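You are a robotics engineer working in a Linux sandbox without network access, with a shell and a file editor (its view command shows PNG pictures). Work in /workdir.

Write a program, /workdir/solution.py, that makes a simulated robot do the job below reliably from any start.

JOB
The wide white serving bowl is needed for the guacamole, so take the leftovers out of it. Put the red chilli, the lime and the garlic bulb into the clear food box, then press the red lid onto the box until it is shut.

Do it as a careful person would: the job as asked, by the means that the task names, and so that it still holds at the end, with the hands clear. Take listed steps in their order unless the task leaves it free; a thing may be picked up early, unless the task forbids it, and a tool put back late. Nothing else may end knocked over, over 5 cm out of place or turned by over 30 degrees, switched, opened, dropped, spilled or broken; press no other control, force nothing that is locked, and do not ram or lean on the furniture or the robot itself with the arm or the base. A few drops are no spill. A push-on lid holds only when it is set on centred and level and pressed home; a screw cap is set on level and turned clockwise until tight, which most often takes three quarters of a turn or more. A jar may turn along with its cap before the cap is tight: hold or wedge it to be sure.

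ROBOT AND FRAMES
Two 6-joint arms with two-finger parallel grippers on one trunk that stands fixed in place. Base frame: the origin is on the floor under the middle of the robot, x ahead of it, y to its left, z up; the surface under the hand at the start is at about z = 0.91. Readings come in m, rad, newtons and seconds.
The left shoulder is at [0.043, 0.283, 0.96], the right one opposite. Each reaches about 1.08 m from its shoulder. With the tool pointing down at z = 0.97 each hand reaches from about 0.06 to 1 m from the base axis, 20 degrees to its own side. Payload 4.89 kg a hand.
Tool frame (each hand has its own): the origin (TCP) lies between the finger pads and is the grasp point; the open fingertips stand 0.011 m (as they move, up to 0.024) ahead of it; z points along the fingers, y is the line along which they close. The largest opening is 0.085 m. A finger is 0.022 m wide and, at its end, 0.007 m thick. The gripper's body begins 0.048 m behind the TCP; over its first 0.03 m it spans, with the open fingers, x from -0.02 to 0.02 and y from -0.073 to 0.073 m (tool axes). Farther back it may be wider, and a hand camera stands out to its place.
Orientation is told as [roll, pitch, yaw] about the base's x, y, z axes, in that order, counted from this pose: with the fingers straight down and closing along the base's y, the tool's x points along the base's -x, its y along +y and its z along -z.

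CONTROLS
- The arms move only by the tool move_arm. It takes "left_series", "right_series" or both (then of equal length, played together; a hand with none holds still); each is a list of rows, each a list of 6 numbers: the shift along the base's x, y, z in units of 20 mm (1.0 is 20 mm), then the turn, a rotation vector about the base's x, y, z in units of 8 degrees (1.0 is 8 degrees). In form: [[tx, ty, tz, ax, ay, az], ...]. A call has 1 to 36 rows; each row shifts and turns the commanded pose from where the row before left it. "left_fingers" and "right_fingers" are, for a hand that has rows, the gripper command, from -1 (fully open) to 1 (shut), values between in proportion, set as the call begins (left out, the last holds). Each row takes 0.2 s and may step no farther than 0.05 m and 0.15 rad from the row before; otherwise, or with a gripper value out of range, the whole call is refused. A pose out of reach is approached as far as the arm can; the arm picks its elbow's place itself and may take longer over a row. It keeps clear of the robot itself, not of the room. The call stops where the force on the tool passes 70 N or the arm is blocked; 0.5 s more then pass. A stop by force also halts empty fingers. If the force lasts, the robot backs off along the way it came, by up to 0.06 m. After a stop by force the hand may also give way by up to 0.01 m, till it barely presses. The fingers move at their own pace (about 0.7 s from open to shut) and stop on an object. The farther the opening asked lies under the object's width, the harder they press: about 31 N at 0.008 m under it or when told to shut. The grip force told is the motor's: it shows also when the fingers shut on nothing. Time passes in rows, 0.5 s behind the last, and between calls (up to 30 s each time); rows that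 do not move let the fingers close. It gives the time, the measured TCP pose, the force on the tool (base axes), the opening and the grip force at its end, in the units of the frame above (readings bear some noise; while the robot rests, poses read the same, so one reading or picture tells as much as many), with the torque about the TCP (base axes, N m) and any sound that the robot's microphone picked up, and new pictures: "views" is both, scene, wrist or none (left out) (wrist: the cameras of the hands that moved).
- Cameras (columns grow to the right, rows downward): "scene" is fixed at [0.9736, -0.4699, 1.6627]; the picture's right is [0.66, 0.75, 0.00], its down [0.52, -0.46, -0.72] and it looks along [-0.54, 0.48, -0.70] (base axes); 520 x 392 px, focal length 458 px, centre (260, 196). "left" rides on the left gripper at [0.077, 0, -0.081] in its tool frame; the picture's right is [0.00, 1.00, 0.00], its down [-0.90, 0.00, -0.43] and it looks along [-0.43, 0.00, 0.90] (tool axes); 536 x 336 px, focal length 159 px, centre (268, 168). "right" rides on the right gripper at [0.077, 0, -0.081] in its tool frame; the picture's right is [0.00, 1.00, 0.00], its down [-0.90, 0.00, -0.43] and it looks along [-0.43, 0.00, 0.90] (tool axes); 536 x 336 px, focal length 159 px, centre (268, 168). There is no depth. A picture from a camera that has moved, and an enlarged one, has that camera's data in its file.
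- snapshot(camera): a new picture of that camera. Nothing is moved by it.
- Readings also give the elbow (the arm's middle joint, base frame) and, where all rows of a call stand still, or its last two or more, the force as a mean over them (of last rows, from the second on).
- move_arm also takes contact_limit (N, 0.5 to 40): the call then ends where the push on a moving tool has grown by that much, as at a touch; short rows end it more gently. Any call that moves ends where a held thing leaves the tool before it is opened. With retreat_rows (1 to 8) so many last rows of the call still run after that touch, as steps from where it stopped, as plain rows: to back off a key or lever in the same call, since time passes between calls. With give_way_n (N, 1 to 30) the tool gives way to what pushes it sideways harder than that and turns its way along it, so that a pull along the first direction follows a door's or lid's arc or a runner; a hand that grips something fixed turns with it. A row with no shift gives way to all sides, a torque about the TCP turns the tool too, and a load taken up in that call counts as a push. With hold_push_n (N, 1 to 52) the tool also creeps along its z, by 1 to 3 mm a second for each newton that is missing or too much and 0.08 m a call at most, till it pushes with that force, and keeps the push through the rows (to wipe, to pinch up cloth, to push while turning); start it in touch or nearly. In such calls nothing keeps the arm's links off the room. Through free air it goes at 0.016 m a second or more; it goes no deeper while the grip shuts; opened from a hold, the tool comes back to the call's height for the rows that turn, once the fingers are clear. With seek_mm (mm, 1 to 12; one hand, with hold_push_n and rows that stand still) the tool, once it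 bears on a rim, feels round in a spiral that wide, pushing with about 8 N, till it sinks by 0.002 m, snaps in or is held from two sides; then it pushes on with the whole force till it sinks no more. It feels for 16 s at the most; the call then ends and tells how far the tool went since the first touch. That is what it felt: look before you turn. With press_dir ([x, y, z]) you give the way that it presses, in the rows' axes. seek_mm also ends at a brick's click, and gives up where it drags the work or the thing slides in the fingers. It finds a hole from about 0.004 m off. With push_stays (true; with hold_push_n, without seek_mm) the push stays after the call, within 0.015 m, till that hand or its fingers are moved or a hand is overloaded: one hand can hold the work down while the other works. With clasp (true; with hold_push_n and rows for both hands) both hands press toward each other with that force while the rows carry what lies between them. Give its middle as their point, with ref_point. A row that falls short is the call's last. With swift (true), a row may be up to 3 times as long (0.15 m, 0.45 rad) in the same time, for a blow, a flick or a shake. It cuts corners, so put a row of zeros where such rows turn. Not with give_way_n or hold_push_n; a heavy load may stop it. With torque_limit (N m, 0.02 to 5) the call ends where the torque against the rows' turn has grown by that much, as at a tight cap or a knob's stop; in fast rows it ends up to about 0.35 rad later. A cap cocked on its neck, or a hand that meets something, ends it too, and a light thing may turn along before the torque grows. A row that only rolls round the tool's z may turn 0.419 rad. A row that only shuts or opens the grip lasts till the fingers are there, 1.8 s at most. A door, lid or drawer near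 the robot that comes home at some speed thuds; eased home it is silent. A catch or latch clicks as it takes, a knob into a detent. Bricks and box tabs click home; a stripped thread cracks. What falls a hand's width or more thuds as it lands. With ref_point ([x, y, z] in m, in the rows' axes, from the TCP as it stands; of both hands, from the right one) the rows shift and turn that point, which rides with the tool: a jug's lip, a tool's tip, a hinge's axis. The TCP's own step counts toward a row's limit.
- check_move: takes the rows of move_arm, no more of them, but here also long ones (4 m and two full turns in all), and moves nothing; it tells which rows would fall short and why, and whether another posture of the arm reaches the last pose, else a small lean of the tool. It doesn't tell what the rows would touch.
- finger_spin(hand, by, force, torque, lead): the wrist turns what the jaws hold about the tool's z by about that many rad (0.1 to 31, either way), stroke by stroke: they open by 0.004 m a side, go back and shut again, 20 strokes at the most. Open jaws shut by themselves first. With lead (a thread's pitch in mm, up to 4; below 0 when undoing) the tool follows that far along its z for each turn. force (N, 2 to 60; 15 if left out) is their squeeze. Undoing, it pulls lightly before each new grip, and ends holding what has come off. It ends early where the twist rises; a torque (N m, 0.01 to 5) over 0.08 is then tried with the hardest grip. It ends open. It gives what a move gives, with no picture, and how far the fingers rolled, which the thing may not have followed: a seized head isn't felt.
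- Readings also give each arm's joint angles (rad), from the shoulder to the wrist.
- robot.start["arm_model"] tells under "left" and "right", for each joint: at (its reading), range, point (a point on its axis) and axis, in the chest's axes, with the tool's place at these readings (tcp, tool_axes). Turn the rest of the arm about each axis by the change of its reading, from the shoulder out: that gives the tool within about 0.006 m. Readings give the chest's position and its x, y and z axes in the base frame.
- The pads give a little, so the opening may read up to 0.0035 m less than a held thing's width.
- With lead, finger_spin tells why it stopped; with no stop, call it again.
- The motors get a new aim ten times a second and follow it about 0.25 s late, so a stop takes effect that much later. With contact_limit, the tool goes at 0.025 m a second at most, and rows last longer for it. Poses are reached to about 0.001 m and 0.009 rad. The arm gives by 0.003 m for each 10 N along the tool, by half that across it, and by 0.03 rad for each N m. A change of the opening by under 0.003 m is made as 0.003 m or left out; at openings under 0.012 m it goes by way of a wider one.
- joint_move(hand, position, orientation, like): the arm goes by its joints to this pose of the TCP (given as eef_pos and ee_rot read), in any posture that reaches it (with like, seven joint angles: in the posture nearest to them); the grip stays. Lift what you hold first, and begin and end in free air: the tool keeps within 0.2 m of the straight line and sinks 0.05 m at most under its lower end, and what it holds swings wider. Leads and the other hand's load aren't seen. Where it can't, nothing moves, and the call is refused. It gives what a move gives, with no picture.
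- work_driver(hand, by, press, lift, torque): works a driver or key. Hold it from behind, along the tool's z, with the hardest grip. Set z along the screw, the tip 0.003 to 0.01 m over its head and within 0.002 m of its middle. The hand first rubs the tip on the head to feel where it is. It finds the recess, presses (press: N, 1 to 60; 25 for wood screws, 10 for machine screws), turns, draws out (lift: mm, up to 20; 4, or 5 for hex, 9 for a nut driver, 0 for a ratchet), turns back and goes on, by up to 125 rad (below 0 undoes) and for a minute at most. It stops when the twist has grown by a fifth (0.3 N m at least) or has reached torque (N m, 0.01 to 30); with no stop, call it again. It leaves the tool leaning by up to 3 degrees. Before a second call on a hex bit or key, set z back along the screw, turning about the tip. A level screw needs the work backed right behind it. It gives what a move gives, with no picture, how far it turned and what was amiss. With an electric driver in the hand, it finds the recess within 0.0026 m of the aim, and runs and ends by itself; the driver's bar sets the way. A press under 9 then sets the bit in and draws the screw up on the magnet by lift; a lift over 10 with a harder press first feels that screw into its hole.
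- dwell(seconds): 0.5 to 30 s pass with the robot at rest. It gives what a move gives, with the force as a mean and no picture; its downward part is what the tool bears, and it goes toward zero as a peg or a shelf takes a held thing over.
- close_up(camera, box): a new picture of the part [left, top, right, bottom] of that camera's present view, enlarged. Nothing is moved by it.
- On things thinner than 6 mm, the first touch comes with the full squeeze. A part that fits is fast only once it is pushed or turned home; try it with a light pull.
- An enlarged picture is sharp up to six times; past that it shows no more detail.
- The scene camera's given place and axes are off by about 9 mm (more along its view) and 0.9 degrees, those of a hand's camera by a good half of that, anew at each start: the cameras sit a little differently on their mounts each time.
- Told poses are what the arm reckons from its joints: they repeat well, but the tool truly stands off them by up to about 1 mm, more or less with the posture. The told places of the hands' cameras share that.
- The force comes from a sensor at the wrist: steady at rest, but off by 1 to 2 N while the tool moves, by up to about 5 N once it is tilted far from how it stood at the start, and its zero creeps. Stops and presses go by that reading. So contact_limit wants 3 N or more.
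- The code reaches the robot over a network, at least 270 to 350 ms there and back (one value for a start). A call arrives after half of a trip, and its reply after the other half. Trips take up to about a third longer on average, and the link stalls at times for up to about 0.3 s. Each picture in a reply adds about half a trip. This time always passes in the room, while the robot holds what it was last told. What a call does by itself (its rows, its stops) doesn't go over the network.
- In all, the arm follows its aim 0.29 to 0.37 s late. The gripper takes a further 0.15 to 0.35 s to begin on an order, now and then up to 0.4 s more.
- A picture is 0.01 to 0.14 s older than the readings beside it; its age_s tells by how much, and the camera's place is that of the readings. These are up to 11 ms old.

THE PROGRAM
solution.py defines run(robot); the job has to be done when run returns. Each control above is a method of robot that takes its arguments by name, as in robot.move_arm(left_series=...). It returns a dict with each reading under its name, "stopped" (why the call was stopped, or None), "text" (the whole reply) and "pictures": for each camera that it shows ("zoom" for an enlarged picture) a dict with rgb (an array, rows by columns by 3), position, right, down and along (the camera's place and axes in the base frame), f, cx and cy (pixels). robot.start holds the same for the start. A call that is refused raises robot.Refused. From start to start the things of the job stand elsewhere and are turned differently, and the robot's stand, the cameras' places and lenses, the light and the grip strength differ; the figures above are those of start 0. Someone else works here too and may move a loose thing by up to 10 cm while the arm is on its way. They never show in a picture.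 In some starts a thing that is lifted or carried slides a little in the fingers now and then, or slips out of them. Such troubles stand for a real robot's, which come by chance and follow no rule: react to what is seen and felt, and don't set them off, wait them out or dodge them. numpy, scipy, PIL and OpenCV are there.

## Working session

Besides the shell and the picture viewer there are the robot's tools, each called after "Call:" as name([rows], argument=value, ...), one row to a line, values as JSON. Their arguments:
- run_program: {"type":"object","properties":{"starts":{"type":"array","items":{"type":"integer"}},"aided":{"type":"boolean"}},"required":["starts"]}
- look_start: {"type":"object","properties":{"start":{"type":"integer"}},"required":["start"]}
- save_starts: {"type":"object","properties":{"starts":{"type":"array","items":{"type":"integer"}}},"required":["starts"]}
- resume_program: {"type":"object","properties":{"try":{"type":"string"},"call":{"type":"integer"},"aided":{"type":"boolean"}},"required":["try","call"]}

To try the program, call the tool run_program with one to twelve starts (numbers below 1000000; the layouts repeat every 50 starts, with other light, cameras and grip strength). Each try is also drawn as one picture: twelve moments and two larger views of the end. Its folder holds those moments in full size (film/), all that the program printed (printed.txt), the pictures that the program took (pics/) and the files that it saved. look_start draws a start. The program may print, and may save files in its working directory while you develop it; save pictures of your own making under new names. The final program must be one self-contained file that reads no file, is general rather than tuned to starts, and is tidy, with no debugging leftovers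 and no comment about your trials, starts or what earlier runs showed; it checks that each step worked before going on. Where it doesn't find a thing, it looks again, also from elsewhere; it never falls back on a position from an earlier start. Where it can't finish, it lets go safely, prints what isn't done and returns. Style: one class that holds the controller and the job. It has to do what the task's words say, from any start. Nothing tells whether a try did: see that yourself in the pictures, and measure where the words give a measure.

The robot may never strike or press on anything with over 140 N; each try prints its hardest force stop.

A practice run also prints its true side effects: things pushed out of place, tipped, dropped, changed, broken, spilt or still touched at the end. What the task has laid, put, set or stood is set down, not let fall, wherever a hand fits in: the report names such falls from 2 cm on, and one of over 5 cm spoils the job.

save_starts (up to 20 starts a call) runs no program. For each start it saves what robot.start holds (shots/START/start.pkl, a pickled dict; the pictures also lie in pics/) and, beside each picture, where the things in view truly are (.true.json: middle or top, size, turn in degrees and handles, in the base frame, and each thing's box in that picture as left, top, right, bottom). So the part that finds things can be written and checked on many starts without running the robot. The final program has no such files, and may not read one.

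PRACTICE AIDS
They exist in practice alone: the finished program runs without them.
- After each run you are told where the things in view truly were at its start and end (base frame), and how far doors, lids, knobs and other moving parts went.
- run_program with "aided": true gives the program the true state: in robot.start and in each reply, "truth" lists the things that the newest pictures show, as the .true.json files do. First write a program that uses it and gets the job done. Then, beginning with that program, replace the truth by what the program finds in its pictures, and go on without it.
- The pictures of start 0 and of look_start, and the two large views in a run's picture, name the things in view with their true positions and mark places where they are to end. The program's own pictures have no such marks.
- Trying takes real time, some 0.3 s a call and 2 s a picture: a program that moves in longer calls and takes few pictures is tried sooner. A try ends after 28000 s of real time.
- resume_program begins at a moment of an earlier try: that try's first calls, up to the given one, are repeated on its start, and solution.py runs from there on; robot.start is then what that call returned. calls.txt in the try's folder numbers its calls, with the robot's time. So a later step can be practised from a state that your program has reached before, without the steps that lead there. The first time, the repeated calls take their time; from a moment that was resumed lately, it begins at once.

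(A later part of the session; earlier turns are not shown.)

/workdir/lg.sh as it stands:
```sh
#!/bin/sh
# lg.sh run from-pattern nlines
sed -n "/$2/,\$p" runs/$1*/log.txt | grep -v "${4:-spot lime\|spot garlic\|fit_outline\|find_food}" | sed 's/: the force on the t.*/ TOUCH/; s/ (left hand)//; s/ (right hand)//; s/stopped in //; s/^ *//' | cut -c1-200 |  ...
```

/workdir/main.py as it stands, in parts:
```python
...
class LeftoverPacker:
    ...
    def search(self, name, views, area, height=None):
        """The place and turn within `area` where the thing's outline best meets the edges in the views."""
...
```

Call:
run_program(starts=[1,2,3,4,5,9,13,21], aided=true)

```text
start 1: the program ran to its end; ended at 392 s after 170 calls; force stops 0; side effects: chilli broken; picture: runs/021_start1/film.png
truly, at the start (base frame, m): chilli middle [0.694, 0.154, 0.928], turned -108.0 degrees; food box middle [0.706, -0.121, 0.94], turned 54.0 degrees; lime middle [0.665, 0.177, 0.941], turned -34.0 degrees; garlic bulb middle [0.645, 0.133, 0.948], turned -41.0 degrees; lid middle [0.63, -0.355, 0.918], turned -90.0 degrees; black phone middle [0.828, -0.304, 0.914], turned -85.0 degrees; serving bowl middle [0.69, 0.15, 0.96], turned -90.0 degrees
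truly, at the end (base frame, m): chilli middle [0.692, -0.104, 0.922], turned 60.0 degrees; food box middle [0.712, -0.115, 0.94], turned 55.0 degrees; lime middle [0.733, -0.096, 0.938], turned -41.0 degrees; garlic bulb middle [0.703, -0.14, 0.94], turned 102.0 degrees; potato masher middle [0.71, 0.52, 0.94], turned -90.0 degrees
sim time 392.0 calls 170

start 2: the program ran to its end; ended at 227 s after 110 calls; force stops 0; side effects: none; picture: runs/021_start2/film.png
truly, at the start (base frame, m): chilli middle [0.644, 0.204, 0.928], turned -108.0 degrees; food box middle [0.488, -0.173, 0.94], turned -56.0 degrees; lime middle [0.615, 0.227, 0.941], turned -34.0 degrees; garlic bulb middle [0.595, 0.183, 0.948], turned -41.0 degrees; serving bowl middle [0.64, 0.2, 0.96], turned -90.0 degrees; lid middle [0.58, -0.391, 0.918], turned -90.0 degrees
truly, at the end (base frame, m): chilli middle [0.504, -0.155, 0.921], turned 128.0 degrees; food box middle [0.493, -0.17, 0.94], turned -57.0 degrees; lime middle [0.676, 0.21, 0.942], turned -151.0 degrees; garlic bulb middle [0.626, 0.243, 0.948], turned -53.0 degrees; lid middle [0.58, -0.391, 0.918], turned -90.0 degrees; potato masher middle [0.66, 0.57, 0.94], turned -90.0 degrees; fork middle [0.74, 0.57, 0.921], turned -90.0 degrees; tomato middle [0.72, 0.769, 0.935], turned -90.0 degrees
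Stopped, because the bowl was not found. Not done: lime, garlic bulb, lid.
sim time 227.1 calls 110

start 3: the program ran to its end; ended at 375 s after 163 calls; force stops 0; side effects: none; picture: runs/021_start3/film.png
truly, at the start (base frame, m): chilli middle [0.744, 0.254, 0.928], turned -108.0 degrees; food box middle [0.826, -0.013, 0.94], turned 91.0 degrees; lime middle [0.715, 0.277, 0.941], turned -34.0 degrees; garlic bulb middle [0.695, 0.233, 0.948], turned -41.0 degrees; lid middle [0.582, -0.16, 0.918], turned -90.0 degrees
truly, at the end (base frame, m): chilli middle [0.85, -0.018, 0.923], turned -97.0 degrees; food box middle [0.826, -0.013, 0.94], turned 91.0 degrees; lime middle [0.825, 0.023, 0.937], turned -170.0 degrees; garlic bulb middle [0.818, -0.033, 0.942], turned 68.0 degrees; potato masher middle [0.76, 0.62, 0.94], turned -90.0 degrees
truly, parts that move: fourth worktop cupboard drawer slides from 0 (shut) to 340 (open) mm: 0 at the start, 0 to 0 on the way, 0 at the end; third worktop cupboard drawer slides from 0 (shut) to 340 (open) mm: 0 at the start, 0 to 0 on the way, 0 at the end
sim time 374.8 calls 163

start 4: the program ran to its end; ended at 364 s after 161 calls; force stops 0; side effects: none; picture: runs/021_start4/film.png
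truly, at the start (base frame, m): chilli middle [0.744, 0.204, 0.928], turned -108.0 degrees; food box middle [0.656, -0.159, 0.94], turned -13.0 degrees; lime middle [0.715, 0.227, 0.941], turned -34.0 degrees; garlic bulb middle [0.695, 0.183, 0.948], turned -41.0 degrees; lid middle [0.68, -0.349, 0.918], turned -90.0 degrees
truly, at the end (base frame, m): chilli middle [0.671, -0.134, 0.923], turned 162.0 degrees; food box middle [0.657, -0.156, 0.94], turned -14.0 degrees; lime middle [0.689, -0.167, 0.938], turned -112.0 degrees; garlic bulb middle [0.626, -0.158, 0.943], turned -126.0 degrees; potato masher middle [0.76, 0.57, 0.94], turned -90.0 degrees
truly, parts that move: third worktop cupboard drawer slides from 0 (shut) to 340 (open) mm: 0 at the start, 0 to 0 on the way, 0 at the end; fourth worktop cupboard drawer slides from 0 (shut) to 340 (open) mm: 0 at the start, 0 to 0 on the way, 0 at the end
sim time 364.2 calls 161

start 5: the program ran to its end; ended at 459 s after 224 calls; force stops 0; side effects: none; picture: runs/021_start5/film.png
truly, at the start (base frame, m): chilli middle [0.694, 0.154, 0.928], turned -108.0 degrees; food box middle [0.734, -0.108, 0.94], turned 20.0 degrees; lime middle [0.665, 0.177, 0.941], turned -34.0 degrees; garlic bulb middle [0.645, 0.133, 0.948], turned -41.0 degrees; lid middle [0.577, -0.26, 0.918], turned -90.0 degrees; serving bowl middle [0.69, 0.15, 0.96], turned -90.0 degrees
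truly, at the end (base frame, m): chilli middle [0.725, -0.086, 0.921], turned -160.0 degrees; food box middle [0.732, -0.102, 0.94], turned 22.0 degrees; lime middle [0.702, -0.124, 0.941], turned -62.0 degrees; garlic bulb middle [0.769, -0.099, 0.943], turned 26.0 degrees; potato masher middle [0.71, 0.52, 0.94], turned -90.0 degrees
sim time 458.6 calls 224

start 9: the program ran to its end; ended at 329 s after 155 calls; force stops 0; side effects: chilli broken; picture: runs/021_start9/film.png
truly, at the start (base frame, m): chilli middle [0.694, 0.204, 0.928], turned -108.0 degrees; food box middle [0.479, 0.062, 0.94], turned 89.0 degrees; lime middle [0.665, 0.227, 0.941], turned -34.0 degrees; garlic bulb middle [0.645, 0.183, 0.948], turned -41.0 degrees; lid middle [0.513, -0.21, 0.918], turned -90.0 degrees; serving bowl middle [0.69, 0.2, 0.96], turned -90.0 degrees
truly, at the end (base frame, m): chilli middle [0.452, 0.062, 0.92], turned -93.0 degrees; food box middle [0.469, 0.063, 0.94], turned 88.0 degrees; lime middle [0.473, 0.024, 0.937], turned -119.0 degrees; garlic bulb middle [0.472, 0.108, 0.942], turned -142.0 degrees; potato masher middle [0.71, 0.57, 0.94], turned -90.0 degrees
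sim time 328.9 calls 155

start 13: the program ran to its end; ended at 375 s after 182 calls; force stops 0; side effects: none; picture: runs/021_start13/film.png
truly, at the start (base frame, m): chilli middle [0.644, 0.254, 0.928], turned -108.0 degrees; food box middle [0.437, 0.168, 0.94], turned -83.0 degrees; lime middle [0.615, 0.277, 0.941], turned -34.0 degrees; garlic bulb middle [0.595, 0.233, 0.948], turned -41.0 degrees; lid middle [0.459, -0.16, 0.918], turned -90.0 degrees; serving bowl middle [0.64, 0.25, 0.96], turned -90.0 degrees; potato masher middle [0.66, 0.62, 0.94], turned -90.0 degrees; fork middle [0.74, 0.62, 0.921], turned -90.0 degrees
truly, at the end (base frame, m): chilli middle [0.466, 0.138, 0.923], turned -79.0 degrees; food box middle [0.442, 0.137, 0.94], turned -77.0 degrees; lime middle [0.44, 0.112, 0.937], turned -5.0 degrees; garlic bulb middle [0.431, 0.162, 0.942], turned 137.0 degrees; potato masher middle [0.66, 0.62, 0.94], turned -90.0 degrees; fork middle [0.74, 0.62, 0.921], turned -90.0 degrees; serving bowl middle [0.64, 0.25, 0.96], turned -90.0 degrees
sim time 374.8 calls 182

start 21: the program ran to its end; ended at 425 s after 176 calls; force stops 0; side effects: none; picture: runs/021_start21/film.png
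truly, at the start (base frame, m): chilli middle [0.744, 0.154, 0.928], turned -108.0 degrees; food box middle [0.8, -0.128, 0.94], turned 10.0 degrees; lime middle [0.715, 0.177, 0.941], turned -34.0 degrees; garlic bulb middle [0.695, 0.133, 0.948], turned -41.0 degrees; lid middle [0.649, -0.26, 0.918], turned -90.0 degrees; black phone middle [0.878, -0.304, 0.914], turned -85.0 degrees; fourth worktop cupboard drawer middle [0.685, -0.42, 0.761], slid to 0.0 (shut 0.0, open 0.34)
truly, at the end (base frame, m): chilli middle [0.793, -0.104, 0.922], turned 8.0 degrees; food box middle [0.8, -0.127, 0.94], turned 10.0 degrees; lime middle [0.835, -0.13, 0.94], turned -38.0 degrees; garlic bulb middle [0.775, -0.131, 0.943], turned -97.0 degrees; potato masher middle [0.76, 0.52, 0.94], turned -90.0 degrees
truly, parts that move: fourth worktop cupboard drawer slides from 0 (shut) to 340 (open) mm: 0 at the start, 0 to 0 on the way, 0 at the end
sim time 424.5 calls 176
```

```bash
cd /workdir; cat > sm.py <<'E'
import sys,glob,re
for d in sorted(glob.glob(f'/workdir/runs/{sys.argv[1]}*'),key=lambda d:(d.split('/')[-1][:3],int(d.split('start')[-1]))):
    out=[];L=open(d+'/log.txt').read().splitlines()
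    for l in L:
        m=re.match(r'> (\w+) \((.*?)\) #(\d+)',l)
        if m and m[1] not in('find_food',):
            a=m[2].split(',')[0][:2] if m[1] in('pack','pick','tuck') else ''
            out.append(('\n   ' if m[1]=='pack' else '')+f"{m[1]}{':'+a if a else ''}#{m[3]}")
        m=re.match(r'  = (pick|place|take_lid|press_lid|tuck) .*-> (\w+)',l)
        if m and m[2]=='False': out.append('(-)' if m[1]=='tuck' else 'FAIL')
        if 'held thing' in l: out.append('SLIP')
        if 'heard' in l: out.append(re.search(r'heard: ([^\']*)',l)[1].upper()[:14])
    lid=[l for l in L if 'TRUE lid' in l][-1:]
    print(d.split('/')[-1],' '.join(out),lid[0].strip() if lid else '')
E
python3 sm.py 021
```

```text
021_start1 
   pack:ch#9 set_aside#13 pick:li#13 FAIL set_aside#26 pick:ga#26 pick:ch#40 FAIL pick:ch#56 place#64 tuck:ch#77 tuck:ch#85 (-) 
   pack:li#85 pick:li#88 place#98 tuck:li#111 tuck:li#119 (-) 
   pack:ga#119 pick:ga#122 place#130 take_lid#146 lay_lid#152 nudge_lid#159 press_lid#166 SNAP TRUE lid ([0.712, -0.115, 0.969], -125.0, 0)
021_start2 
   pack:ch#9 set_aside#12 pick:li#12 set_aside#33 pick:ga#33 pick:ch#49 place#57 tuck:ch#70 tuck:ch#78 (-) 
   pack:li#78 let_go#108 TRUE lid ([0.58, -0.391, 0.918], -90.0, 0)
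021_start3 
   pack:ch#9 set_aside#12 pick:ga#12 pick:ch#29 place#38 tuck:ch#51 tuck:ch#61 (-) 
   pack:li#61 pick:li#71 place#81 tuck:li#94 tuck:li#104 (-) 
   pack:ga#104 pick:ga#107 place#115 take_lid#145 lay_lid#151 press_lid#159 SNAP TRUE lid ([0.826, -0.013, 0.969], -89.0, 0)
021_start4 
   pack:ch#9 set_aside#12 pick:li#12 FAIL set_aside#26 pick:ga#26 pick:ch#40 place#48 tuck:ch#61 tuck:ch#69 (-) 
   pack:li#69 pick:li#72 place#81 tuck:li#94 tuck:li#102 (-) 
   pack:ga#102 pick:ga#105 place#114 take_lid#142 lay_lid#149 press_lid#157 SNAP TRUE lid ([0.657, -0.156, 0.969], -14.0, 0)
021_start5 
   pack:ch#9 set_aside#13 pick:li#13 set_aside#32 pick:ga#32 pick:ch#59 SLIP FAIL pick:ch#73 place#82 tuck:ch#95 tuck:ch#103 (-) 
   pack:li#103 pick:li#121 place#131 tuck:li#144 tuck:li#152 (-) 
   pack:ga#152 pick:ga#165 place#172 SLIP FAIL search_counter#184 take_lid#191 lay_lid#197 SLIP take_lid#200 lay_lid#206 nudge_lid#213 press_lid#220 SNAP TRUE lid ([0.732, -0.102, 0.969], -157.0, 0)
021_start9 
   pack:ch#9 set_aside#12 pick:li#12 FAIL set_aside#25 pick:ga#25 SLIP THUD FAIL pick:ch#38 SLIP place#48 tuck:ch#61 tuck:ch#69 tuck:ch#77 (-) 
   pack:li#77 pick:li#80 SLIP place#90 tuck:li#103 (-) 
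   pack:ga#103 pick:ga#106 place#113 take_lid#129 lay_lid#135 SLIP take_lid#138 lay_lid#144 press_lid#151 SNAP TRUE lid ([0.469, 0.063, 0.969], -92.0, 0)
021_start13 
   pack:ch#9 set_aside#12 pick:li#12 FAIL set_aside#25 pick:ga#25 pick:ch#42 place#50 tuck:ch#63 tuck:ch#71 (-) 
   pack:li#71 pick:li#74 SLIP place#83 tuck:li#96 tuck:li#104 tuck:li#112 
   pack:ga#120 pick:ga#123 SLIP FAIL pick:ga#135 place#142 take_lid#158 lay_lid#164 nudge_lid#171 press_lid#178 SNAP TRUE lid ([0.442, 0.137, 0.969], -77.0, 0)
021_start21 
   pack:ch#9 set_aside#13 pick:li#13 FAIL set_aside#26 pick:ga#26 SLIP FAIL pick:ch#40 place#48 tuck:ch#61 tuck:ch#71 (-) 
   pack:li#71 pick:li#74 place#84 tuck:li#97 tuck:li#107 (-) 
   pack:ga#107 pick:ga#110 place#121 take_lid#151 lay_lid#157 nudge_lid#165 press_lid#172 SNAP TRUE lid ([0.8, -0.127, 0.969], -170.0, 0)
```

```bash
cd /workdir && ./lg.sh 021_start1/ x 1 >/dev/null 2>&1; sed -i 's|runs/$1\*/log.txt|$(ls -d runs/$1 runs/$1* 2>/dev/null \| head -1)/log.txt|' lg.sh; ./lg.sh 021_start1 "> pack" 150 "THING\|fit_outline\|find_food" | cut -c1-175
```

```text
> pack (chilli) #9
#10 t=20.3 r rows=11 [0.4196, -0.5592, 1.1899] [0.004, 0.0, 0.003] w=0.0853/0.1 F=[0.1, 0.5, 0.1]  
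#11 t=22.4 l rows=6 [0.6982, 0.2056, 1.1074] [0.0, 0.004, 1.401] w=0.0853/0.0 F=[-0.1, 0.2, 0.1]  
= spot chilli -> {centre=[0.6929, 0.1533, 0.9264] axis=[-0.3181, -0.948, 0.0141] bow=[-0.0216, 0.0073, 0.0] error=0.0004}
= spot lime -> {centre=[0.6677, 0.1744, 0.9409] axis=[-0.8176, 0.5757, -0.0068] bow=[-0.0, -0.0, 0.0] error=0.0006}
= spot garlic bulb -> {centre=[0.6397, 0.132, 0.9532] axis=[-0.6443, 0.7648, 0.0] bow=[-0.0, -0.0, 0.0] error=0.0013}
= plan_grasp chilli -> {score=-0.0141 position=[0.689, 0.1419, 0.945] axes=R(h=-108.5,z=[0.0, 0.0, -1.0]) opening=0.0270 width=0.0170 room=-0.0102}
> set_aside (chilli,left) #13
= plan_grasp lime -> {score=-0.0126 position=[0.668, 0.1729, 0.952] axes=R(h=84.7,z=[-0.02, 0.14, -0.99]) opening=0.0794 width=0.0554 room=0.0010}
> pick (lime,left) #13
#14 t=33.0 l rows=25 [0.6704, 0.1571, 1.0509] [-0.038, 0.131, -1.66] w=0.0792/0.0 F=[0.1, 0.5, -0.2]  
= spot lime -> {centre=[0.6667, 0.1752, 0.9416] axis=[-0.7801, 0.6257, 0.0027] bow=[-0.0, -0.0, 0.0] error=0.0007}
#16 t=38.3 l rows=19 [0.6681, 0.1708, 0.9647] [-0.038, 0.131, -1.658] w=0.0792/0.0 F=[0.2, 0.3, 0.5]  
#17 t=41.0 l rows=9 [0.6678, 0.1729, 0.9523] [-0.037, 0.131, -1.658] w=0.0792/0.1 F=[0.4, -0.1, 0.0]  
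TRUE chilli ([0.691, 0.154, 0.927], -107.0, 14)
TRUE lime ([0.664, 0.177, 0.941], -32.0, 1)
TRUE garlic bulb ([0.644, 0.133, 0.948], -39.0, 42)
TRUE serving bowl ([0.688, 0.151, 0.96], -89.0, 0)
#18 t=42.5 l rows=1 [0.6684, 0.1723, 0.9549] [-0.031, 0.131, -1.658] w=0.0597/4.6 F=[-0.1, 0.1, 7.9]  
TRUE chilli ([0.687, 0.151, 0.93], -113.0, 10)
TRUE lime ([0.663, 0.178, 0.942], -34.0, 1)
TRUE garlic bulb ([0.643, 0.133, 0.948], -37.0, 42)
#19 t=44.8 l rows=1 [0.6687, 0.1721, 0.9541] [-0.028, 0.131, -1.66] w=0.0629/1.5 F=[-0.2, -0.4, 0.5]  
TRUE chilli ([0.688, 0.15, 0.93], -112.0, 13)
TRUE lime ([0.665, 0.177, 0.943], -35.0, 2)
#20 t=46.4 l rows=1 [0.6695, 0.1717, 0.9566] [-0.021, 0.131, -1.658] w=0.0592/7.5 F=[2.7, -1.7, 5.6]  
TRUE chilli ([0.689, 0.149, 0.931], -111.0, 13)
TRUE lime ([0.665, 0.177, 0.941], -35.0, 0)
#21 t=49.2 l rows=9 [0.6711, 0.1587, 1.0507] [-0.035, 0.134, -1.66] w=0.0568/0.2 F=[0.4, 0.0, -0.3]  
#22 t=50.9 l rows=1 [0.6712, 0.1587, 1.0508] [-0.035, 0.134, -1.66] w=0.08/0.1 F=[0.4, 0.0, -0.2]  
#23 t=52.1 l rows=1 [0.6695, 0.1594, 1.0517] [-0.035, 0.134, -1.669] w=0.08/0.1 F=[0.4, -0.2, -0.2]  
= pick lime -> False
= set_aside chilli -> None
#24 t=54.0 l rows=5 [0.6869, 0.0939, 1.1085] [-0.003, 0.004, -1.667] w=0.08/0.1 F=[-0.2, 0.3, 0.2]  
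= spot chilli -> {centre=[0.6872, 0.1483, 0.9265] axis=[-0.3726, -0.928, 0.0053] bow=[0.3595, -0.1332, 0.0] error=0.0004}
= spot lime -> {centre=[0.6664, 0.1754, 0.9411] axis=[-0.7755, 0.6314, -0.0001] bow=[-0.0, -0.0, 0.0] error=0.0006}
= spot garlic bulb -> {centre=[0.6369, 0.1338, 0.9487] axis=[-0.5072, 0.8618, 0.0] bow=[-0.0, -0.0, 0.0] error=0.0016}
= plan_grasp chilli -> {score=-0.0150 position=[0.6899, 0.1377, 0.9441] axes=R(h=-110.6,z=[-0.3, -0.06, -0.95]) opening=0.0270 width=0.0170 room=-0.0061}
> set_aside (chilli,left) #26
= plan_grasp garlic bulb -> {score=-0.0075 position=[0.6377, 0.1323, 0.9605] axes=R(h=-149.5,z=[-0.07, 0.12, -0.99]) opening=0.0760 width=0.0520 room=0.0062}
> pick (garlic bulb,left) #26
#27 t=61.8 l rows=19 [0.6446, 0.1197, 1.0607] [0.141, 0.005, 0.531] w=0.076/0.0 F=[-0.1, 0.2, 0.2]  
= spot garlic bulb -> {centre=[0.6354, 0.1296, 0.9524] axis=[0.0837, -0.9965, 0.0] bow=[0.0, 0.0, -0.0] error=0.0012}
#29 t=67.1 l rows=19 [0.6385, 0.1281, 0.9745] [0.141, 0.005, 0.531] w=0.076/0.1 F=[-0.1, 0.3, 0.5]  
#30 t=69.8 l rows=9 [0.6376, 0.13, 0.9617] [0.141, 0.005, 0.531] w=0.076/0.0 F=[0.2, 0.7, 0.3]  
TRUE garlic bulb ([0.643, 0.134, 0.948], -38.0, 42)
#31 t=71.4 l rows=1 [0.6376, 0.13, 0.9619] [0.14, -0.003, 0.53] w=0.0551/0.2 F=[-0.2, 0.6, 0.3]  
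#32 t=72.8 l rows=1 [0.6376, 0.1299, 0.962] [0.142, 0.005, 0.531] w=0.0551/14.2 F=[-0.7, -0.2, 0.3]  
TRUE garlic bulb ([0.65, 0.122, 1.047], -38.0, 42)
#33 t=75.5 l rows=9 [0.6443, 0.1183, 1.0605] [0.142, 0.005, 0.531] w=0.0551/13.9 F=[-0.3, 0.6, -0.9]  
= pick garlic bulb -> True
TRUE garlic bulb ([0.711, 0.187, 1.047], 162.0, 42)
#34 t=80.8 l rows=22 [0.7149, 0.1931, 1.0609] [0.138, 0.003, -2.262] w=0.0551/14.1 F=[-0.1, -0.5, 0.1]  
TRUE chilli ([0.687, 0.149, 0.931], -114.0, 19)
TRUE lime ([0.664, 0.178, 0.941], -35.0, 0)
TRUE garlic bulb ([0.721, 0.18, 0.955], 164.0, 36)
#35 t=86.0 l rows=21 [0.7249, 0.1854, 0.9685] [0.136, 0.002, -2.264] w=0.0548/14.0 F=[0.2, -0.3, 0.0] row 21 TOUCH
TRUE garlic bulb ([0.726, 0.177, 0.948], 156.0, 28)
#36 t=87.5 l rows=1 [0.7249, 0.1854, 0.9689] [0.136, 0.002, -2.264] w=0.0641/0.1 F=[-0.2, -0.2, 0.4]  
#37 t=90.0 l rows=8 [0.7146, 0.1935, 1.0601] [0.136, 0.002, -2.264] w=0.0641/0.0 F=[0.0, -0.2, 0.3]  
= set_aside chilli -> None
#38 t=92.0 l rows=5 [0.6494, 0.106, 1.108] [-0.002, 0.002, -2.262] w=0.0641/0.1 F=[-0.5, 0.2, 0.5]  
= spot chilli -> {centre=[0.6851, 0.1484, 0.9266] axis=[-0.4172, -0.9088, 0.0038] bow=[0.4313, -0.1768, 0.0] error=0.0004}
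= spot lime -> {centre=[0.6661, 0.1758, 0.9405] axis=[-0.7818, 0.6236, -0.0025] bow=[-0.0, -0.0, 0.0] error=0.0005}
= spot garlic bulb -> {centre=[0.7279, 0.1796, 0.9496] axis=[-0.7053, 0.7089, 0.0] bow=[-0.0, -0.0, 0.0] error=0.0007}
= plan_grasp chilli -> {score=0.0010 position=[0.6751, 0.1244, 0.9451] axes=R(h=-114.7,z=[0.0, 0.0, -1.0]) opening=0.0330 width=0.0170 room=0.0055}
> pick (chilli,left) #40
#41 t=100.6 l rows=27 [0.6745, 0.1264, 1.046] [0.0, 0.003, 1.134] w=0.0331/0.1 F=[0.3, -0.1, 0.6]  
= spot chilli -> {centre=[0.6873, 0.1507, 0.9265] axis=[-0.4267, -0.9044, -0.0042] bow=[0.2675, -0.1208, 0.0] error=0.0009}
#43 t=106.0 l rows=19 [0.6761, 0.1276, 0.9578] [0.002, 0.003, 1.133] w=0.0328/0.0 F=[0.0, 0.4, 0.9]  
#44 t=108.9 l rows=9 [0.6765, 0.1276, 0.9449] [0.002, 0.003, 1.133] w=0.0328/0.0 F=[0.1, 0.2, 0.5]  
#45 t=110.4 l rows=1 [0.6765, 0.1276, 0.9449] [0.002, 0.003, 1.133] w=0.02/0.1 F=[-0.2, 0.4, 0.7]  
TRUE chilli ([0.686, 0.15, 0.931], -115.0, 20)
TRUE garlic bulb ([0.726, 0.177, 0.948], 155.0, 28)
#46 t=112.2 l rows=1 [0.6765, 0.1276, 0.9449] [0.002, 0.003, 1.133] w=0.0171/0.1 F=[-0.2, 0.0, 0.7]  
TRUE chilli ([0.682, 0.151, 0.927], -104.0, 69)
TRUE lime ([0.661, 0.178, 0.941], -39.0, 0)
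#47 t=114.0 l rows=1 [0.6765, 0.1276, 0.9449] [0.002, 0.003, 1.133] w=0.0116/22.6 F=[-0.2, 0.1, 0.7]  
TRUE chilli ([0.688, 0.149, 0.926], -104.0, 137)
#48 t=116.8 l rows=9 [0.6759, 0.1277, 1.0447] [0.0, 0.003, 1.133] w=0.0136/0.1 F=[-0.2, 0.3, -0.1]  
#49 t=118.5 l rows=1 [0.6759, 0.1277, 1.0447] [0.0, 0.003, 1.133] w=0.0336/0.1 F=[-0.3, 0.3, 0.2]  
#50 t=119.7 l rows=1 [0.6759, 0.1277, 1.0447] [0.002, 0.003, 1.133] w=0.0336/0.0 F=[-0.2, 0.2, -0.1]  
= pick chilli -> False
#51 t=121.7 l rows=5 [0.7085, 0.2033, 1.1081] [0.0, 0.005, 1.133] w=0.0336/0.1 F=[-0.4, 0.0, 0.6]  
#54 t=124.1 l rows=1 [0.7128, 0.2062, 1.1084] [0.002, 0.005, 1.133] w=0.0336/0.0 F=[-0.7, 0.1, 0.1]  
= spot chilli -> {centre=[0.6885, 0.1477, 0.9262] axis=[-0.242, -0.9701, -0.0195] bow=[0.3861, -0.0846, 0.0] error=0.0007}
= spot lime -> {centre=[0.6636, 0.176, 0.9398] axis=[0.8084, -0.5884, 0.019] bow=[0.0, 0.0, -0.0] error=0.0007}
= spot garlic bulb -> {centre=[0.7282, 0.1784, 0.9472] axis=[-0.4967, -0.8679, 0.0] bow=[0.0, -0.0, 0.0] error=0.0008}
= plan_grasp chilli -> {score=0.0011 position=[0.6852, 0.1289, 0.9443] axes=R(h=-104.0,z=[0.0, 0.0, -1.0]) opening=0.0330 width=0.0170 room=0.0047}
> pick (chilli,left) #56
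#57 t=127.6 l rows=5 [0.6847, 0.1308, 1.0444] [0.0, -0.003, 1.323] w=0.0336/0.2 F=[-0.3, 0.1, 0.7]  
= spot chilli -> {centre=[0.688, 0.148, 0.9261] axis=[-0.2432, -0.9686, -0.0513] bow=[0.4499, -0.0952, 0.0] error=0.0005}
#59 t=133.1 l rows=19 [0.6844, 0.131, 0.956] [0.0, -0.002, 1.321] w=0.0336/0.1 F=[-0.5, 0.3, 0.7]  
#60 t=135.8 l rows=9 [0.6845, 0.1308, 0.9438] [0.0, -0.002, 1.321] w=0.0336/0.1 F=[-0.1, -0.2, 0.6]  
#61 t=137.3 l rows=1 [0.6846, 0.1308, 0.9439] [0.0, -0.002, 1.321] w=0.0197/0.1 F=[-0.1, 0.0, 0.7]  
TRUE chilli ([0.686, 0.149, 0.926], -99.0, 134)
#62 t=139.1 l rows=1 [0.6845, 0.1308, 0.9439] [0.0, -0.002, 1.321] w=0.0165/0.2 F=[-0.2, -0.1, 0.6]  
#63 t=140.8 l rows=1 [0.6846, 0.1308, 0.9439] [0.0, -0.002, 1.321] w=0.0157/8.0 F=[0.0, 0.1, 0.3]  
TRUE chilli ([0.686, 0.149, 1.026], -99.0, 133)
TRUE lime ([0.661, 0.178, 0.941], -41.0, 0)
TRUE garlic bulb ([0.725, 0.177, 0.948], 156.0, 28)
#64 t=143.6 l rows=9 [0.6848, 0.1309, 1.0434] [0.0, -0.002, 1.321] w=0.0157/7.8 F=[-0.5, 0.4, 0.4]  
= pick chilli -> True
> place () #64
= plan_release  -> {cost=0.0275 position=[0.6929, -0.1365, 0.9574] over=[0.6929, -0.1365, 1.0128] axes=R(h=-126.2,z=[0.0, 0.0, -1.0]) opening=0.0247 fall=0.0165 perch=0.0000 l
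TRUE chilli ([0.721, -0.044, 1.061], -100.0, 133)
#65 t=146.2 l rows=7 [0.7188, -0.0619, 1.0791] [-0.003, 0.002, 1.298] w=0.0157/8.1 F=[0.0, 0.3, 0.3]  
TRUE chilli ([0.721, -0.043, 1.048], -100.0, 133)
#66 t=147.4 l rows=1 [0.7193, -0.0615, 1.0665] [-0.003, 0.002, 1.298] w=0.0157/8.3 F=[-0.3, 0.3, 0.6]  
= spot lime -> None
= spot garlic bulb -> {centre=[0.6502, -0.1518, 0.9406] axis=[0.5721, 0.8202, 0.0] bow=[-0.0, 0.0, 0.0] error=0.0023}
= spot chilli -> {centre=[0.72, -0.0456, 1.047] axis=[-0.2188, -0.9709, -0.0971] bow=[0.6915, -0.1777, 0.0011] error=0.0009}
= plan_release  -> {cost=0.0212 position=[0.7149, -0.1109, 0.9577] over=[0.7149, -0.1109, 1.0176] axes=R(h=51.2,z=[0.0, 0.0, -1.0]) opening=0.0247 fall=0.0121 perch=0.0000 loc
TRUE chilli ([0.705, -0.125, 0.999], 56.0, 133)
#70 t=156.3 l rows=29 [0.714, -0.1084, 1.0168] [-0.004, 0.005, -2.255] w=0.0157/8.2 F=[0.2, -0.2, -0.2]  
TRUE chilli ([0.705, -0.125, 0.939], 56.0, 133)
#72 t=160.8 l rows=15 [0.7142, -0.1089, 0.9568] [-0.004, 0.005, -2.255] w=0.0157/7.8 F=[-0.2, 0.4, 0.5]  
TRUE chilli ([0.702, -0.123, 0.922], 59.0, 137)
#73 t=162.5 l rows=1 [0.7142, -0.1089, 0.9569] [-0.002, 0.005, -2.255] w=0.0249/0.1 F=[-0.2, 0.1, 0.4]  
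#74 t=164.6 l rows=6 [0.714, -0.1085, 1.0168] [-0.002, 0.005, -2.255] w=0.0249/0.0 F=[-0.2, 0.0, 0.0]  
= place  -> True
#75 t=166.5 l rows=4 [0.6737, -0.1666, 1.0659] [0.065, 0.01, -2.253] w=0.0249/0.0 F=[0.1, 0.1, 0.2]  
= spot chilli -> {centre=[0.7048, -0.1185, 0.9226] axis=[0.5424, 0.8398, -0.0239] bow=[-0.3565, 0.2129, 0.0] error=0.0013}
= spot lime -> None
= spot garlic bulb -> {centre=[0.7238, -0.0581, 0.9406] axis=[0.9992, 0.041, 0.0] bow=[-0.0, 0.0, 0.0] error=0.0021}
> tuck (chilli,0.0040) #77
#78 t=172.5 l rows=15 [0.7201, -0.1278, 1.0133] [0.002, -0.102, -0.639] w=0.0299/0.1 F=[-0.1, 0.0, 0.4]  
#79 t=177.1 l rows=18 [0.7197, -0.1278, 0.9455] [0.002, -0.102, -0.639] w=0.0299/0.0 F=[0.1, -0.3, 0.9]  
TRUE chilli ([0.687, -0.11, 0.922], 59.0, 137)
#80 t=180.4 l rows=12 [0.7006, -0.1133, 0.9453] [0.002, -0.102, -0.639] w=0.0299/0.1 F=[0.2, -0.3, 0.3]  
#81 t=181.6 l rows=1 [0.7027, -0.1157, 0.9448] [0.002, -0.102, -0.639] w=0.0299/0.1 F=[0.2, -0.3, 0.1]  
#82 t=183.5 l rows=5 [0.7026, -0.1154, 1.0138] [0.002, -0.102, -0.639] w=0.0299/0.0 F=[0.1, -0.2, 0.1]  
= tuck chilli -> True
#83 t=188.2 l rows=18 [0.7203, -0.0643, 1.0654] [0.0, -0.002, 1.293] w=0.0299/0.1 F=[-0.1, -0.1, -0.1]  
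= spot chilli -> {centre=[0.6871, -0.1098, 0.9227] axis=[0.5326, 0.8463, 0.0014] bow=[-0.2554, 0.1523, 0.0] error=0.0003}
= spot lime -> None
= spot garlic bulb -> None
> tuck (chilli,0.0110) #85
= tuck chilli -> False
= pack chilli -> None
> pack (lime) #85
#86 t=192.2 l rows=9 [0.7043, 0.2095, 1.1072] [-0.002, -0.002, 1.293] w=0.0299/0.0 F=[0.0, 0.3, 0.3]  
= spot chilli -> None
= spot lime -> {centre=[0.6624, 0.1764, 0.9389] axis=[0.7337, -0.6774, 0.0518] bow=[0.0, 0.0, -0.0] error=0.0008}
= spot garlic bulb -> {centre=[0.7289, 0.1784, 0.9469] axis=[0.1455, 0.9894, 0.0] bow=[-0.0, 0.0, 0.0] error=0.0007}
= plan_grasp lime -> {score=-0.0059 position=[0.6624, 0.1764, 0.9516] axes=R(h=137.3,z=[0.0, 0.0, -1.0]) opening=0.0720 width=0.0480 room=0.0078}
> pick (lime,left) #88
#89 t=198.6 l rows=17 [0.6623, 0.1789, 1.0512] [-0.002, 0.0, -0.753] w=0.0719/0.2 F=[0.2, -0.2, 0.3]  
= spot lime -> {centre=[0.6617, 0.1768, 0.9405] axis=[-0.7063, 0.7079, 0.0016] bow=[-0.0, -0.0, 0.0] error=0.0006}
#91 t=204.0 l rows=19 [0.6625, 0.1787, 0.963] [-0.002, 0.0, -0.75] w=0.0719/0.0 F=[-0.2, 0.7, 0.6]  
```

```bash
cd /workdir && ./lg.sh 021_start9 "> pack" 135 "THING\|fit_outline\|find_food" | cut -c1-175
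```

```text
> pack (chilli) #9
#10 t=19.0 l rows=6 [0.6999, 0.2568, 1.1068] [0.001, -0.003, 1.4] w=0.0851/0.1 F=[-0.3, 0.1, -0.4]  
= spot chilli -> {centre=[0.693, 0.2025, 0.9264] axis=[-0.3215, -0.9468, 0.0125] bow=[0.0196, -0.0066, 0.0] error=0.0004}
= spot lime -> {centre=[0.6681, 0.2244, 0.9408] axis=[0.8317, -0.5552, 0.0074] bow=[0.0, 0.0, -0.0] error=0.0007}
= spot garlic bulb -> {centre=[0.6402, 0.1825, 0.9524] axis=[0.6967, -0.7173, 0.0] bow=[0.0, 0.0, -0.0] error=0.0010}
= plan_grasp chilli -> {score=-0.0143 position=[0.6914, 0.1904, 0.9448] axes=R(h=-108.8,z=[-0.12, 0.04, -0.99]) opening=0.0270 width=0.0170 room=-0.0085}
> set_aside (chilli,left) #12
= plan_grasp lime -> {score=-0.0128 position=[0.669, 0.2257, 0.952] axes=R(h=-93.5,z=[-0.08, -0.12, -0.99]) opening=0.0794 width=0.0554 room=0.0008}
> pick (lime,left) #12
#13 t=25.2 l rows=4 [0.6765, 0.2371, 1.0504] [0.065, 0.122, 1.51] w=0.079/0.1 F=[-0.6, 0.2, 0.8]  
= spot lime -> {centre=[0.668, 0.2243, 0.9405] axis=[-0.8346, 0.5509, -0.0079] bow=[-0.0, -0.0, 0.0] error=0.0006}
#15 t=30.6 l rows=19 [0.6686, 0.2264, 0.9637] [0.065, 0.122, 1.51] w=0.079/0.1 F=[-0.2, -0.4, 1.2]  
#16 t=33.3 l rows=9 [0.6684, 0.2245, 0.9511] [0.065, 0.122, 1.51] w=0.079/0.0 F=[-0.3, -0.1, 0.8]  
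TRUE chilli ([0.691, 0.203, 0.928], -111.0, 4)
TRUE lime ([0.665, 0.227, 0.944], -29.0, 7)
TRUE garlic bulb ([0.644, 0.183, 0.948], -41.0, 41)
#17 t=35.1 l rows=1 [0.6702, 0.2245, 0.9562] [0.052, 0.122, 1.508] w=0.06/4.9 F=[4.1, -0.8, 10.8]  
TRUE chilli ([0.688, 0.2, 0.93], -114.0, 10)
TRUE lime ([0.664, 0.227, 0.941], -31.0, 3)
TRUE garlic bulb ([0.645, 0.183, 0.948], -40.0, 41)
#18 t=37.3 l rows=1 [0.6699, 0.2242, 0.9567] [0.056, 0.12, 1.506] w=0.0619/0.4 F=[-1.2, 0.0, 2.9]  
TRUE chilli ([0.689, 0.199, 0.93], -114.0, 12)
TRUE lime ([0.666, 0.226, 0.942], -32.0, 4)
#19 t=38.9 l rows=1 [0.6705, 0.2244, 0.9583] [0.047, 0.122, 1.504] w=0.0585/5.0 F=[0.2, -0.3, 5.3]  
TRUE chilli ([0.689, 0.199, 0.931], -113.0, 8)
TRUE lime ([0.664, 0.225, 0.941], -33.0, 0)
#20 t=41.7 l rows=9 [0.676, 0.2365, 1.0503] [0.068, 0.119, 1.508] w=0.0574/0.1 F=[-0.5, -0.2, 0.2]  
#21 t=43.5 l rows=1 [0.6759, 0.2364, 1.0502] [0.068, 0.119, 1.508] w=0.0802/0.1 F=[-0.4, -0.3, 0.2]  
#22 t=44.7 l rows=1 [0.6771, 0.2369, 1.0512] [0.07, 0.119, 1.508] w=0.0802/0.0 F=[-0.4, -0.7, 0.0]  
= pick lime -> False
= set_aside chilli -> None
#23 t=46.0 l rows=2 [0.6967, 0.2568, 1.1081] [0.002, 0.007, 1.504] w=0.0802/0.0 F=[-0.9, -0.1, -0.3]  
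= spot chilli -> {centre=[0.6883, 0.198, 0.9267] axis=[-0.4048, -0.9144, 0.0014] bow=[0.2278, -0.0965, 0.0] error=0.0005}
= spot lime -> {centre=[0.6668, 0.2227, 0.9416] axis=[-0.809, 0.5877, -0.0045] bow=[-0.0, -0.0, 0.0] error=0.0007}
= spot garlic bulb -> {centre=[0.6406, 0.1823, 0.9522] axis=[0.7282, -0.6853, 0.0] bow=[0.0, 0.0, -0.0] error=0.0013}
= plan_grasp chilli -> {score=-0.0168 position=[0.6878, 0.1886, 0.9447] axes=R(h=-113.3,z=[-0.18, -0.11, -0.98]) opening=0.0270 width=0.0170 room=-0.0096}
> set_aside (chilli,left) #25
= plan_grasp garlic bulb -> {score=-0.0075 position=[0.6406, 0.1806, 0.9641] axes=R(h=-148.5,z=[-0.0, 0.14, -0.99]) opening=0.0760 width=0.0520 room=0.0055}
> pick (garlic bulb,left) #25
#26 t=52.1 r rows=11 [0.4206, -0.5606, 1.1895] [0.004, 0.0, 0.0] w=0.0851/0.1 F=[-0.6, 0.7, -0.4]  
#27 t=55.1 l rows=10 [0.6419, 0.1665, 1.063] [0.122, -0.072, 0.55] w=0.076/0.1 F=[-0.1, 0.6, 0.5]  
= spot garlic bulb -> {centre=[0.6363, 0.1781, 0.9583] axis=[0.1043, -0.9945, 0.0] bow=[0.0, 0.0, -0.0] error=0.0014}
#29 t=60.5 l rows=19 [0.6394, 0.1771, 0.9767] [0.122, -0.071, 0.552] w=0.076/0.0 F=[0.1, 0.3, 0.0]  
#30 t=63.3 l rows=9 [0.6391, 0.1787, 0.9644] [0.122, -0.071, 0.552] w=0.076/0.0 F=[0.7, 0.5, -0.3]  
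#31 t=64.9 l rows=1 [0.6392, 0.1788, 0.9643] [0.122, -0.071, 0.552] w=0.0547/0.0 F=[0.4, 0.2, -0.2]  
#32 t=66.7 l rows=1 [0.6392, 0.1788, 0.9643] [0.122, -0.071, 0.552] w=0.0543/7.9 F=[0.5, 0.1, -0.3]  
TRUE chilli ([0.727, 0.19, 0.928], -102.0, 168)
TRUE garlic bulb ([0.649, 0.172, 0.95], -75.0, 32)
#33 t=69.7 l rows=9 [0.6391, 0.1659, 1.0633] [0.122, -0.071, 0.552] w=0.0513/0.1 F=[0.0, -0.5, -0.3] row 9: the held thing lefe ['heard: thud']
#34 t=71.4 l rows=1 [0.6392, 0.166, 1.0632] [0.122, -0.071, 0.552] w=0.076/0.1 F=[-0.3, -0.5, -0.3]  
#35 t=72.6 l rows=1 [0.6392, 0.166, 1.0632] [0.122, -0.071, 0.552] w=0.076/0.1 F=[-0.3, -0.5, -0.4]  
= pick garlic bulb -> False
= set_aside chilli -> None
#36 t=74.9 l rows=6 [0.7409, 0.2314, 1.1084] [-0.002, -0.004, 0.555] w=0.076/0.2 F=[-0.5, -0.8, -0.1]  
= spot chilli -> {centre=[0.7272, 0.1879, 0.9266] axis=[-0.1711, -0.9852, -0.0119] bow=[-0.1972, 0.0382, 0.0] error=0.0003}
= spot lime -> {centre=[0.6656, 0.2243, 0.9388] axis=[0.813, -0.5815, 0.0299] bow=[0.0, 0.0, -0.0] error=0.0006}
= spot garlic bulb -> {centre=[0.6453, 0.17, 0.9527] axis=[0.9142, -0.4052, 0.0] bow=[0.0, 0.0, -0.0] error=0.0011}
= plan_grasp chilli -> {score=-0.0039 position=[0.7255, 0.1841, 0.945] axes=R(h=-99.9,z=[0.0, 0.0, -1.0]) opening=0.0270 width=0.0170 room=0.0006}
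> pick (chilli,left) #38
#39 t=80.3 l rows=9 [0.7257, 0.1852, 1.0447] [0.005, -0.002, 1.402] w=0.027/0.0 F=[0.1, 0.5, 0.7]  
= spot chilli -> {centre=[0.7267, 0.1872, 0.9263] axis=[-0.1909, -0.981, -0.0341] bow=[-0.0337, 0.0065, 0.0] error=0.0004}
#41 t=85.8 l rows=19 [0.7255, 0.1843, 0.9566] [0.005, -0.002, 1.4] w=0.027/0.1 F=[-0.5, 0.0, 0.6]  
#42 t=88.6 l rows=9 [0.7258, 0.1842, 0.9477] [0.004, -0.002, 1.4] w=0.027/0.1 F=[-1.3, 0.0, 1.7] row 9 TOUCH
TRUE chilli ([0.727, 0.19, 0.928], -102.0, 167)
#43 t=90.2 l rows=1 [0.7258, 0.1842, 0.9477] [0.004, -0.002, 1.4] w=0.0198/0.1 F=[-0.6, -0.3, 0.5]  
TRUE chilli ([0.727, 0.191, 0.928], -101.0, 167)
#44 t=92.0 l rows=1 [0.7258, 0.1842, 0.9477] [0.004, -0.002, 1.4] w=0.0175/1.7 F=[-0.4, -0.1, 0.5]  
TRUE chilli ([0.725, 0.191, 0.928], -101.0, 154)
#45 t=93.8 l rows=1 [0.7258, 0.1842, 0.9477] [0.004, -0.002, 1.4] w=0.0205/0.1 F=[-0.5, -0.1, 0.7]  
TRUE chilli ([0.725, 0.191, 0.928], -100.0, 147)
#46 t=96.3 l rows=1 [0.7258, 0.1842, 0.9477] [0.004, -0.002, 1.4] w=0.0228/0.0 F=[-0.6, -0.1, 1.0]  
#47 t=98.6 l rows=1 [0.7258, 0.1842, 0.9477] [0.004, -0.002, 1.4] w=0.0144/32.0 F=[-0.6, -0.1, 0.7]  
TRUE chilli ([0.725, 0.191, 0.935], -100.0, 146)
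#48 t=99.6 l rows=9 [0.7256, 0.1844, 0.9562] [0.004, -0.002, 1.4] w=0.0148/2.9 F=[0.0, 0.0, 0.0] row 1: the held thing lefe 
= pick chilli -> True
> place () #48
= plan_release  -> {cost=0.0162 position=[0.4808, 0.0541, 0.9574] over=[0.4808, 0.0541, 1.0159] axes=R(h=-90.7,z=[0.0, 0.0, -1.0]) opening=0.0238 fall=0.0135 perch=0.0000 loca
TRUE chilli ([0.479, 0.125, 1.059], -91.0, 146)
#49 t=103.1 l rows=12 [0.4807, 0.1189, 1.0799] [0.003, -0.005, 1.559] w=0.0148/2.7 F=[0.2, -0.4, 0.7]  
TRUE chilli ([0.478, 0.126, 1.046], -91.0, 146)
#50 t=104.3 l rows=1 [0.4799, 0.1193, 1.0672] [0.005, -0.005, 1.557] w=0.0148/3.3 F=[-0.7, 0.3, 0.3]  
TRUE chilli ([0.479, 0.125, 1.046], -91.0, 146)
TRUE chilli ([0.479, 0.126, 1.046], -91.0, 146)
= spot lime -> None
= spot garlic bulb -> None
= spot chilli -> None
= plan_release  -> {cost=0.0161 position=[0.4801, 0.0539, 0.9574] over=[0.4801, 0.0539, 1.0159] axes=R(h=-91.3,z=[0.0, 0.0, -1.0]) opening=0.0238 fall=0.0135 perch=0.0000 loca
TRUE chilli ([0.479, 0.061, 0.995], -92.0, 146)
#54 t=108.4 l rows=5 [0.4806, 0.0541, 1.0158] [0.004, -0.005, 1.55] w=0.0148/2.7 F=[-0.4, 0.6, 0.7]  
TRUE chilli ([0.479, 0.061, 0.936], -92.0, 146)
#56 t=113.0 l rows=15 [0.4803, 0.0545, 0.9574] [0.004, -0.004, 1.55] w=0.0148/3.0 F=[0.3, -0.2, 0.1]  
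TRUE chilli ([0.476, 0.06, 0.922], -89.0, 114)
#57 t=114.6 l rows=1 [0.4802, 0.0545, 0.9575] [0.004, -0.004, 1.55] w=0.0236/0.2 F=[0.4, -0.1, 0.3]  
#58 t=116.8 l rows=6 [0.48, 0.0545, 1.0156] [0.004, -0.004, 1.55] w=0.0236/0.0 F=[-0.2, 0.1, -0.1]  
= place  -> True
#59 t=118.6 l rows=4 [0.4798, 0.1196, 1.0664] [0.004, -0.004, 1.55] w=0.0236/0.1 F=[-0.2, -0.3, 0.3]  
= spot chilli -> {centre=[0.476, 0.0537, 0.9226] axis=[-0.0345, -0.9993, -0.0121] bow=[0.828, 0.0106, -0.0] error=0.0004}
= spot lime -> None
= spot garlic bulb -> None
> tuck (chilli,0.0040) #61
#62 t=124.6 l rows=15 [0.4965, 0.0556, 1.0147] [-0.072, -0.073, -0.021] w=0.0304/0.0 F=[-0.4, 0.2, 1.3]  
#63 t=128.8 l rows=16 [0.4969, 0.0552, 0.951] [-0.072, -0.075, -0.021] w=0.0304/0.1 F=[0.0, 0.6, 1.2]  
TRUE chilli ([0.462, 0.061, 0.919], -95.0, 62)
TRUE food box ([0.477, 0.062, 0.94], 88.0, 0)
#64 t=132.4 l rows=13 [0.4727, 0.0558, 0.9517] [-0.07, -0.075, -0.021] w=0.0308/0.0 F=[1.2, 0.1, 3.1]  
TRUE chilli ([0.463, 0.061, 0.92], -96.0, 71)
#65 t=133.5 l rows=1 [0.4752, 0.0555, 0.9512] [-0.07, -0.073, -0.021] w=0.0308/0.2 F=[-0.7, 1.1, 2.3]  
TRUE chilli ([0.463, 0.061, 0.92], -96.0, 65)
#66 t=135.5 l rows=5 [0.4751, 0.0555, 1.014] [-0.072, -0.075, -0.021] w=0.0304/0.0 F=[-0.4, 0.2, -0.5]  
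= tuck chilli -> True
#67 t=137.4 l rows=5 [0.5355, 0.0602, 1.066] [0.004, 0.0, -0.024] w=0.0304/0.1 F=[-0.4, 0.5, 0.5]  
= spot chilli -> {centre=[0.4623, 0.0593, 0.9228] axis=[-0.1462, -0.9892, -0.0053] bow=[0.906, -0.084, 0.0] error=0.0003}
= spot lime -> None
= spot garlic bulb -> {centre=[0.5033, 0.0001, 0.9407] axis=[-0.5733, 0.8193, 0.0] bow=[-0.0, -0.0, 0.0] error=0.0021}
> tuck (chilli,0.0110) #69
#70 t=141.0 l rows=5 [0.4836, 0.0587, 1.0141] [0.005, -0.105, -0.035] w=0.0304/0.0 F=[0.1, 0.1, 0.2]  
#71 t=145.8 l rows=19 [0.4841, 0.0588, 0.9415] [0.005, -0.105, -0.035] w=0.0304/0.1 F=[0.4, 0.8, 0.3]  
TRUE chilli ([0.452, 0.06, 0.92], -92.0, 60)
TRUE food box ([0.469, 0.062, 0.94], 89.0, 0)
#72 t=148.3 l rows=8 [0.4694, 0.0597, 0.942] [0.005, -0.105, -0.035] w=0.0304/0.1 F=[0.4, 0.7, 0.4]  
#73 t=149.5 l rows=1 [0.4725, 0.0598, 0.9417] [0.005, -0.105, -0.035] w=0.0304/0.1 F=[-0.2, 0.5, -0.1]  
#74 t=151.5 l rows=5 [0.4725, 0.06, 1.0148] [0.003, -0.105, -0.035] w=0.0304/0.1 F=[-0.8, 1.1, -0.8]  
= tuck chilli -> True
#75 t=153.4 l rows=5 [0.5332, 0.0603, 1.0663] [0.002, 0.002, -0.028] w=0.0304/0.0 F=[-0.2, 0.4, 0.2]  
= spot chilli -> {centre=[0.4517, 0.0578, 0.9228] axis=[-0.0728, -0.9973, -0.0025] bow=[0.889, -0.0124, 0.0] error=0.0003}
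= spot lime -> None
= spot garlic bulb -> {centre=[0.4485, 0.1256, 0.9426] axis=[-0.7107, -0.7035, 0.0] bow=[0.0, -0.0, 0.0] error=0.0023}
> tuck (chilli,0.0110) #77
= tuck chilli -> False
= pack chilli -> None
> pack (lime) #77
#78 t=157.6 l rows=9 [0.7484, 0.1996, 1.1084] [0.002, 0.002, -0.028] w=0.0304/0.0 F=[-0.3, -0.4, -0.3]  
= spot chilli -> None
= spot lime -> {centre=[0.6658, 0.2241, 0.9386] axis=[-0.7998, 0.5997, -0.0256] bow=[-0.0, -0.0, 0.0] error=0.0007}
= spot garlic bulb -> {centre=[0.6457, 0.1709, 0.952] axis=[0.8095, -0.5871, 0.0] bow=[0.0, 0.0, -0.0] error=0.0011}
```

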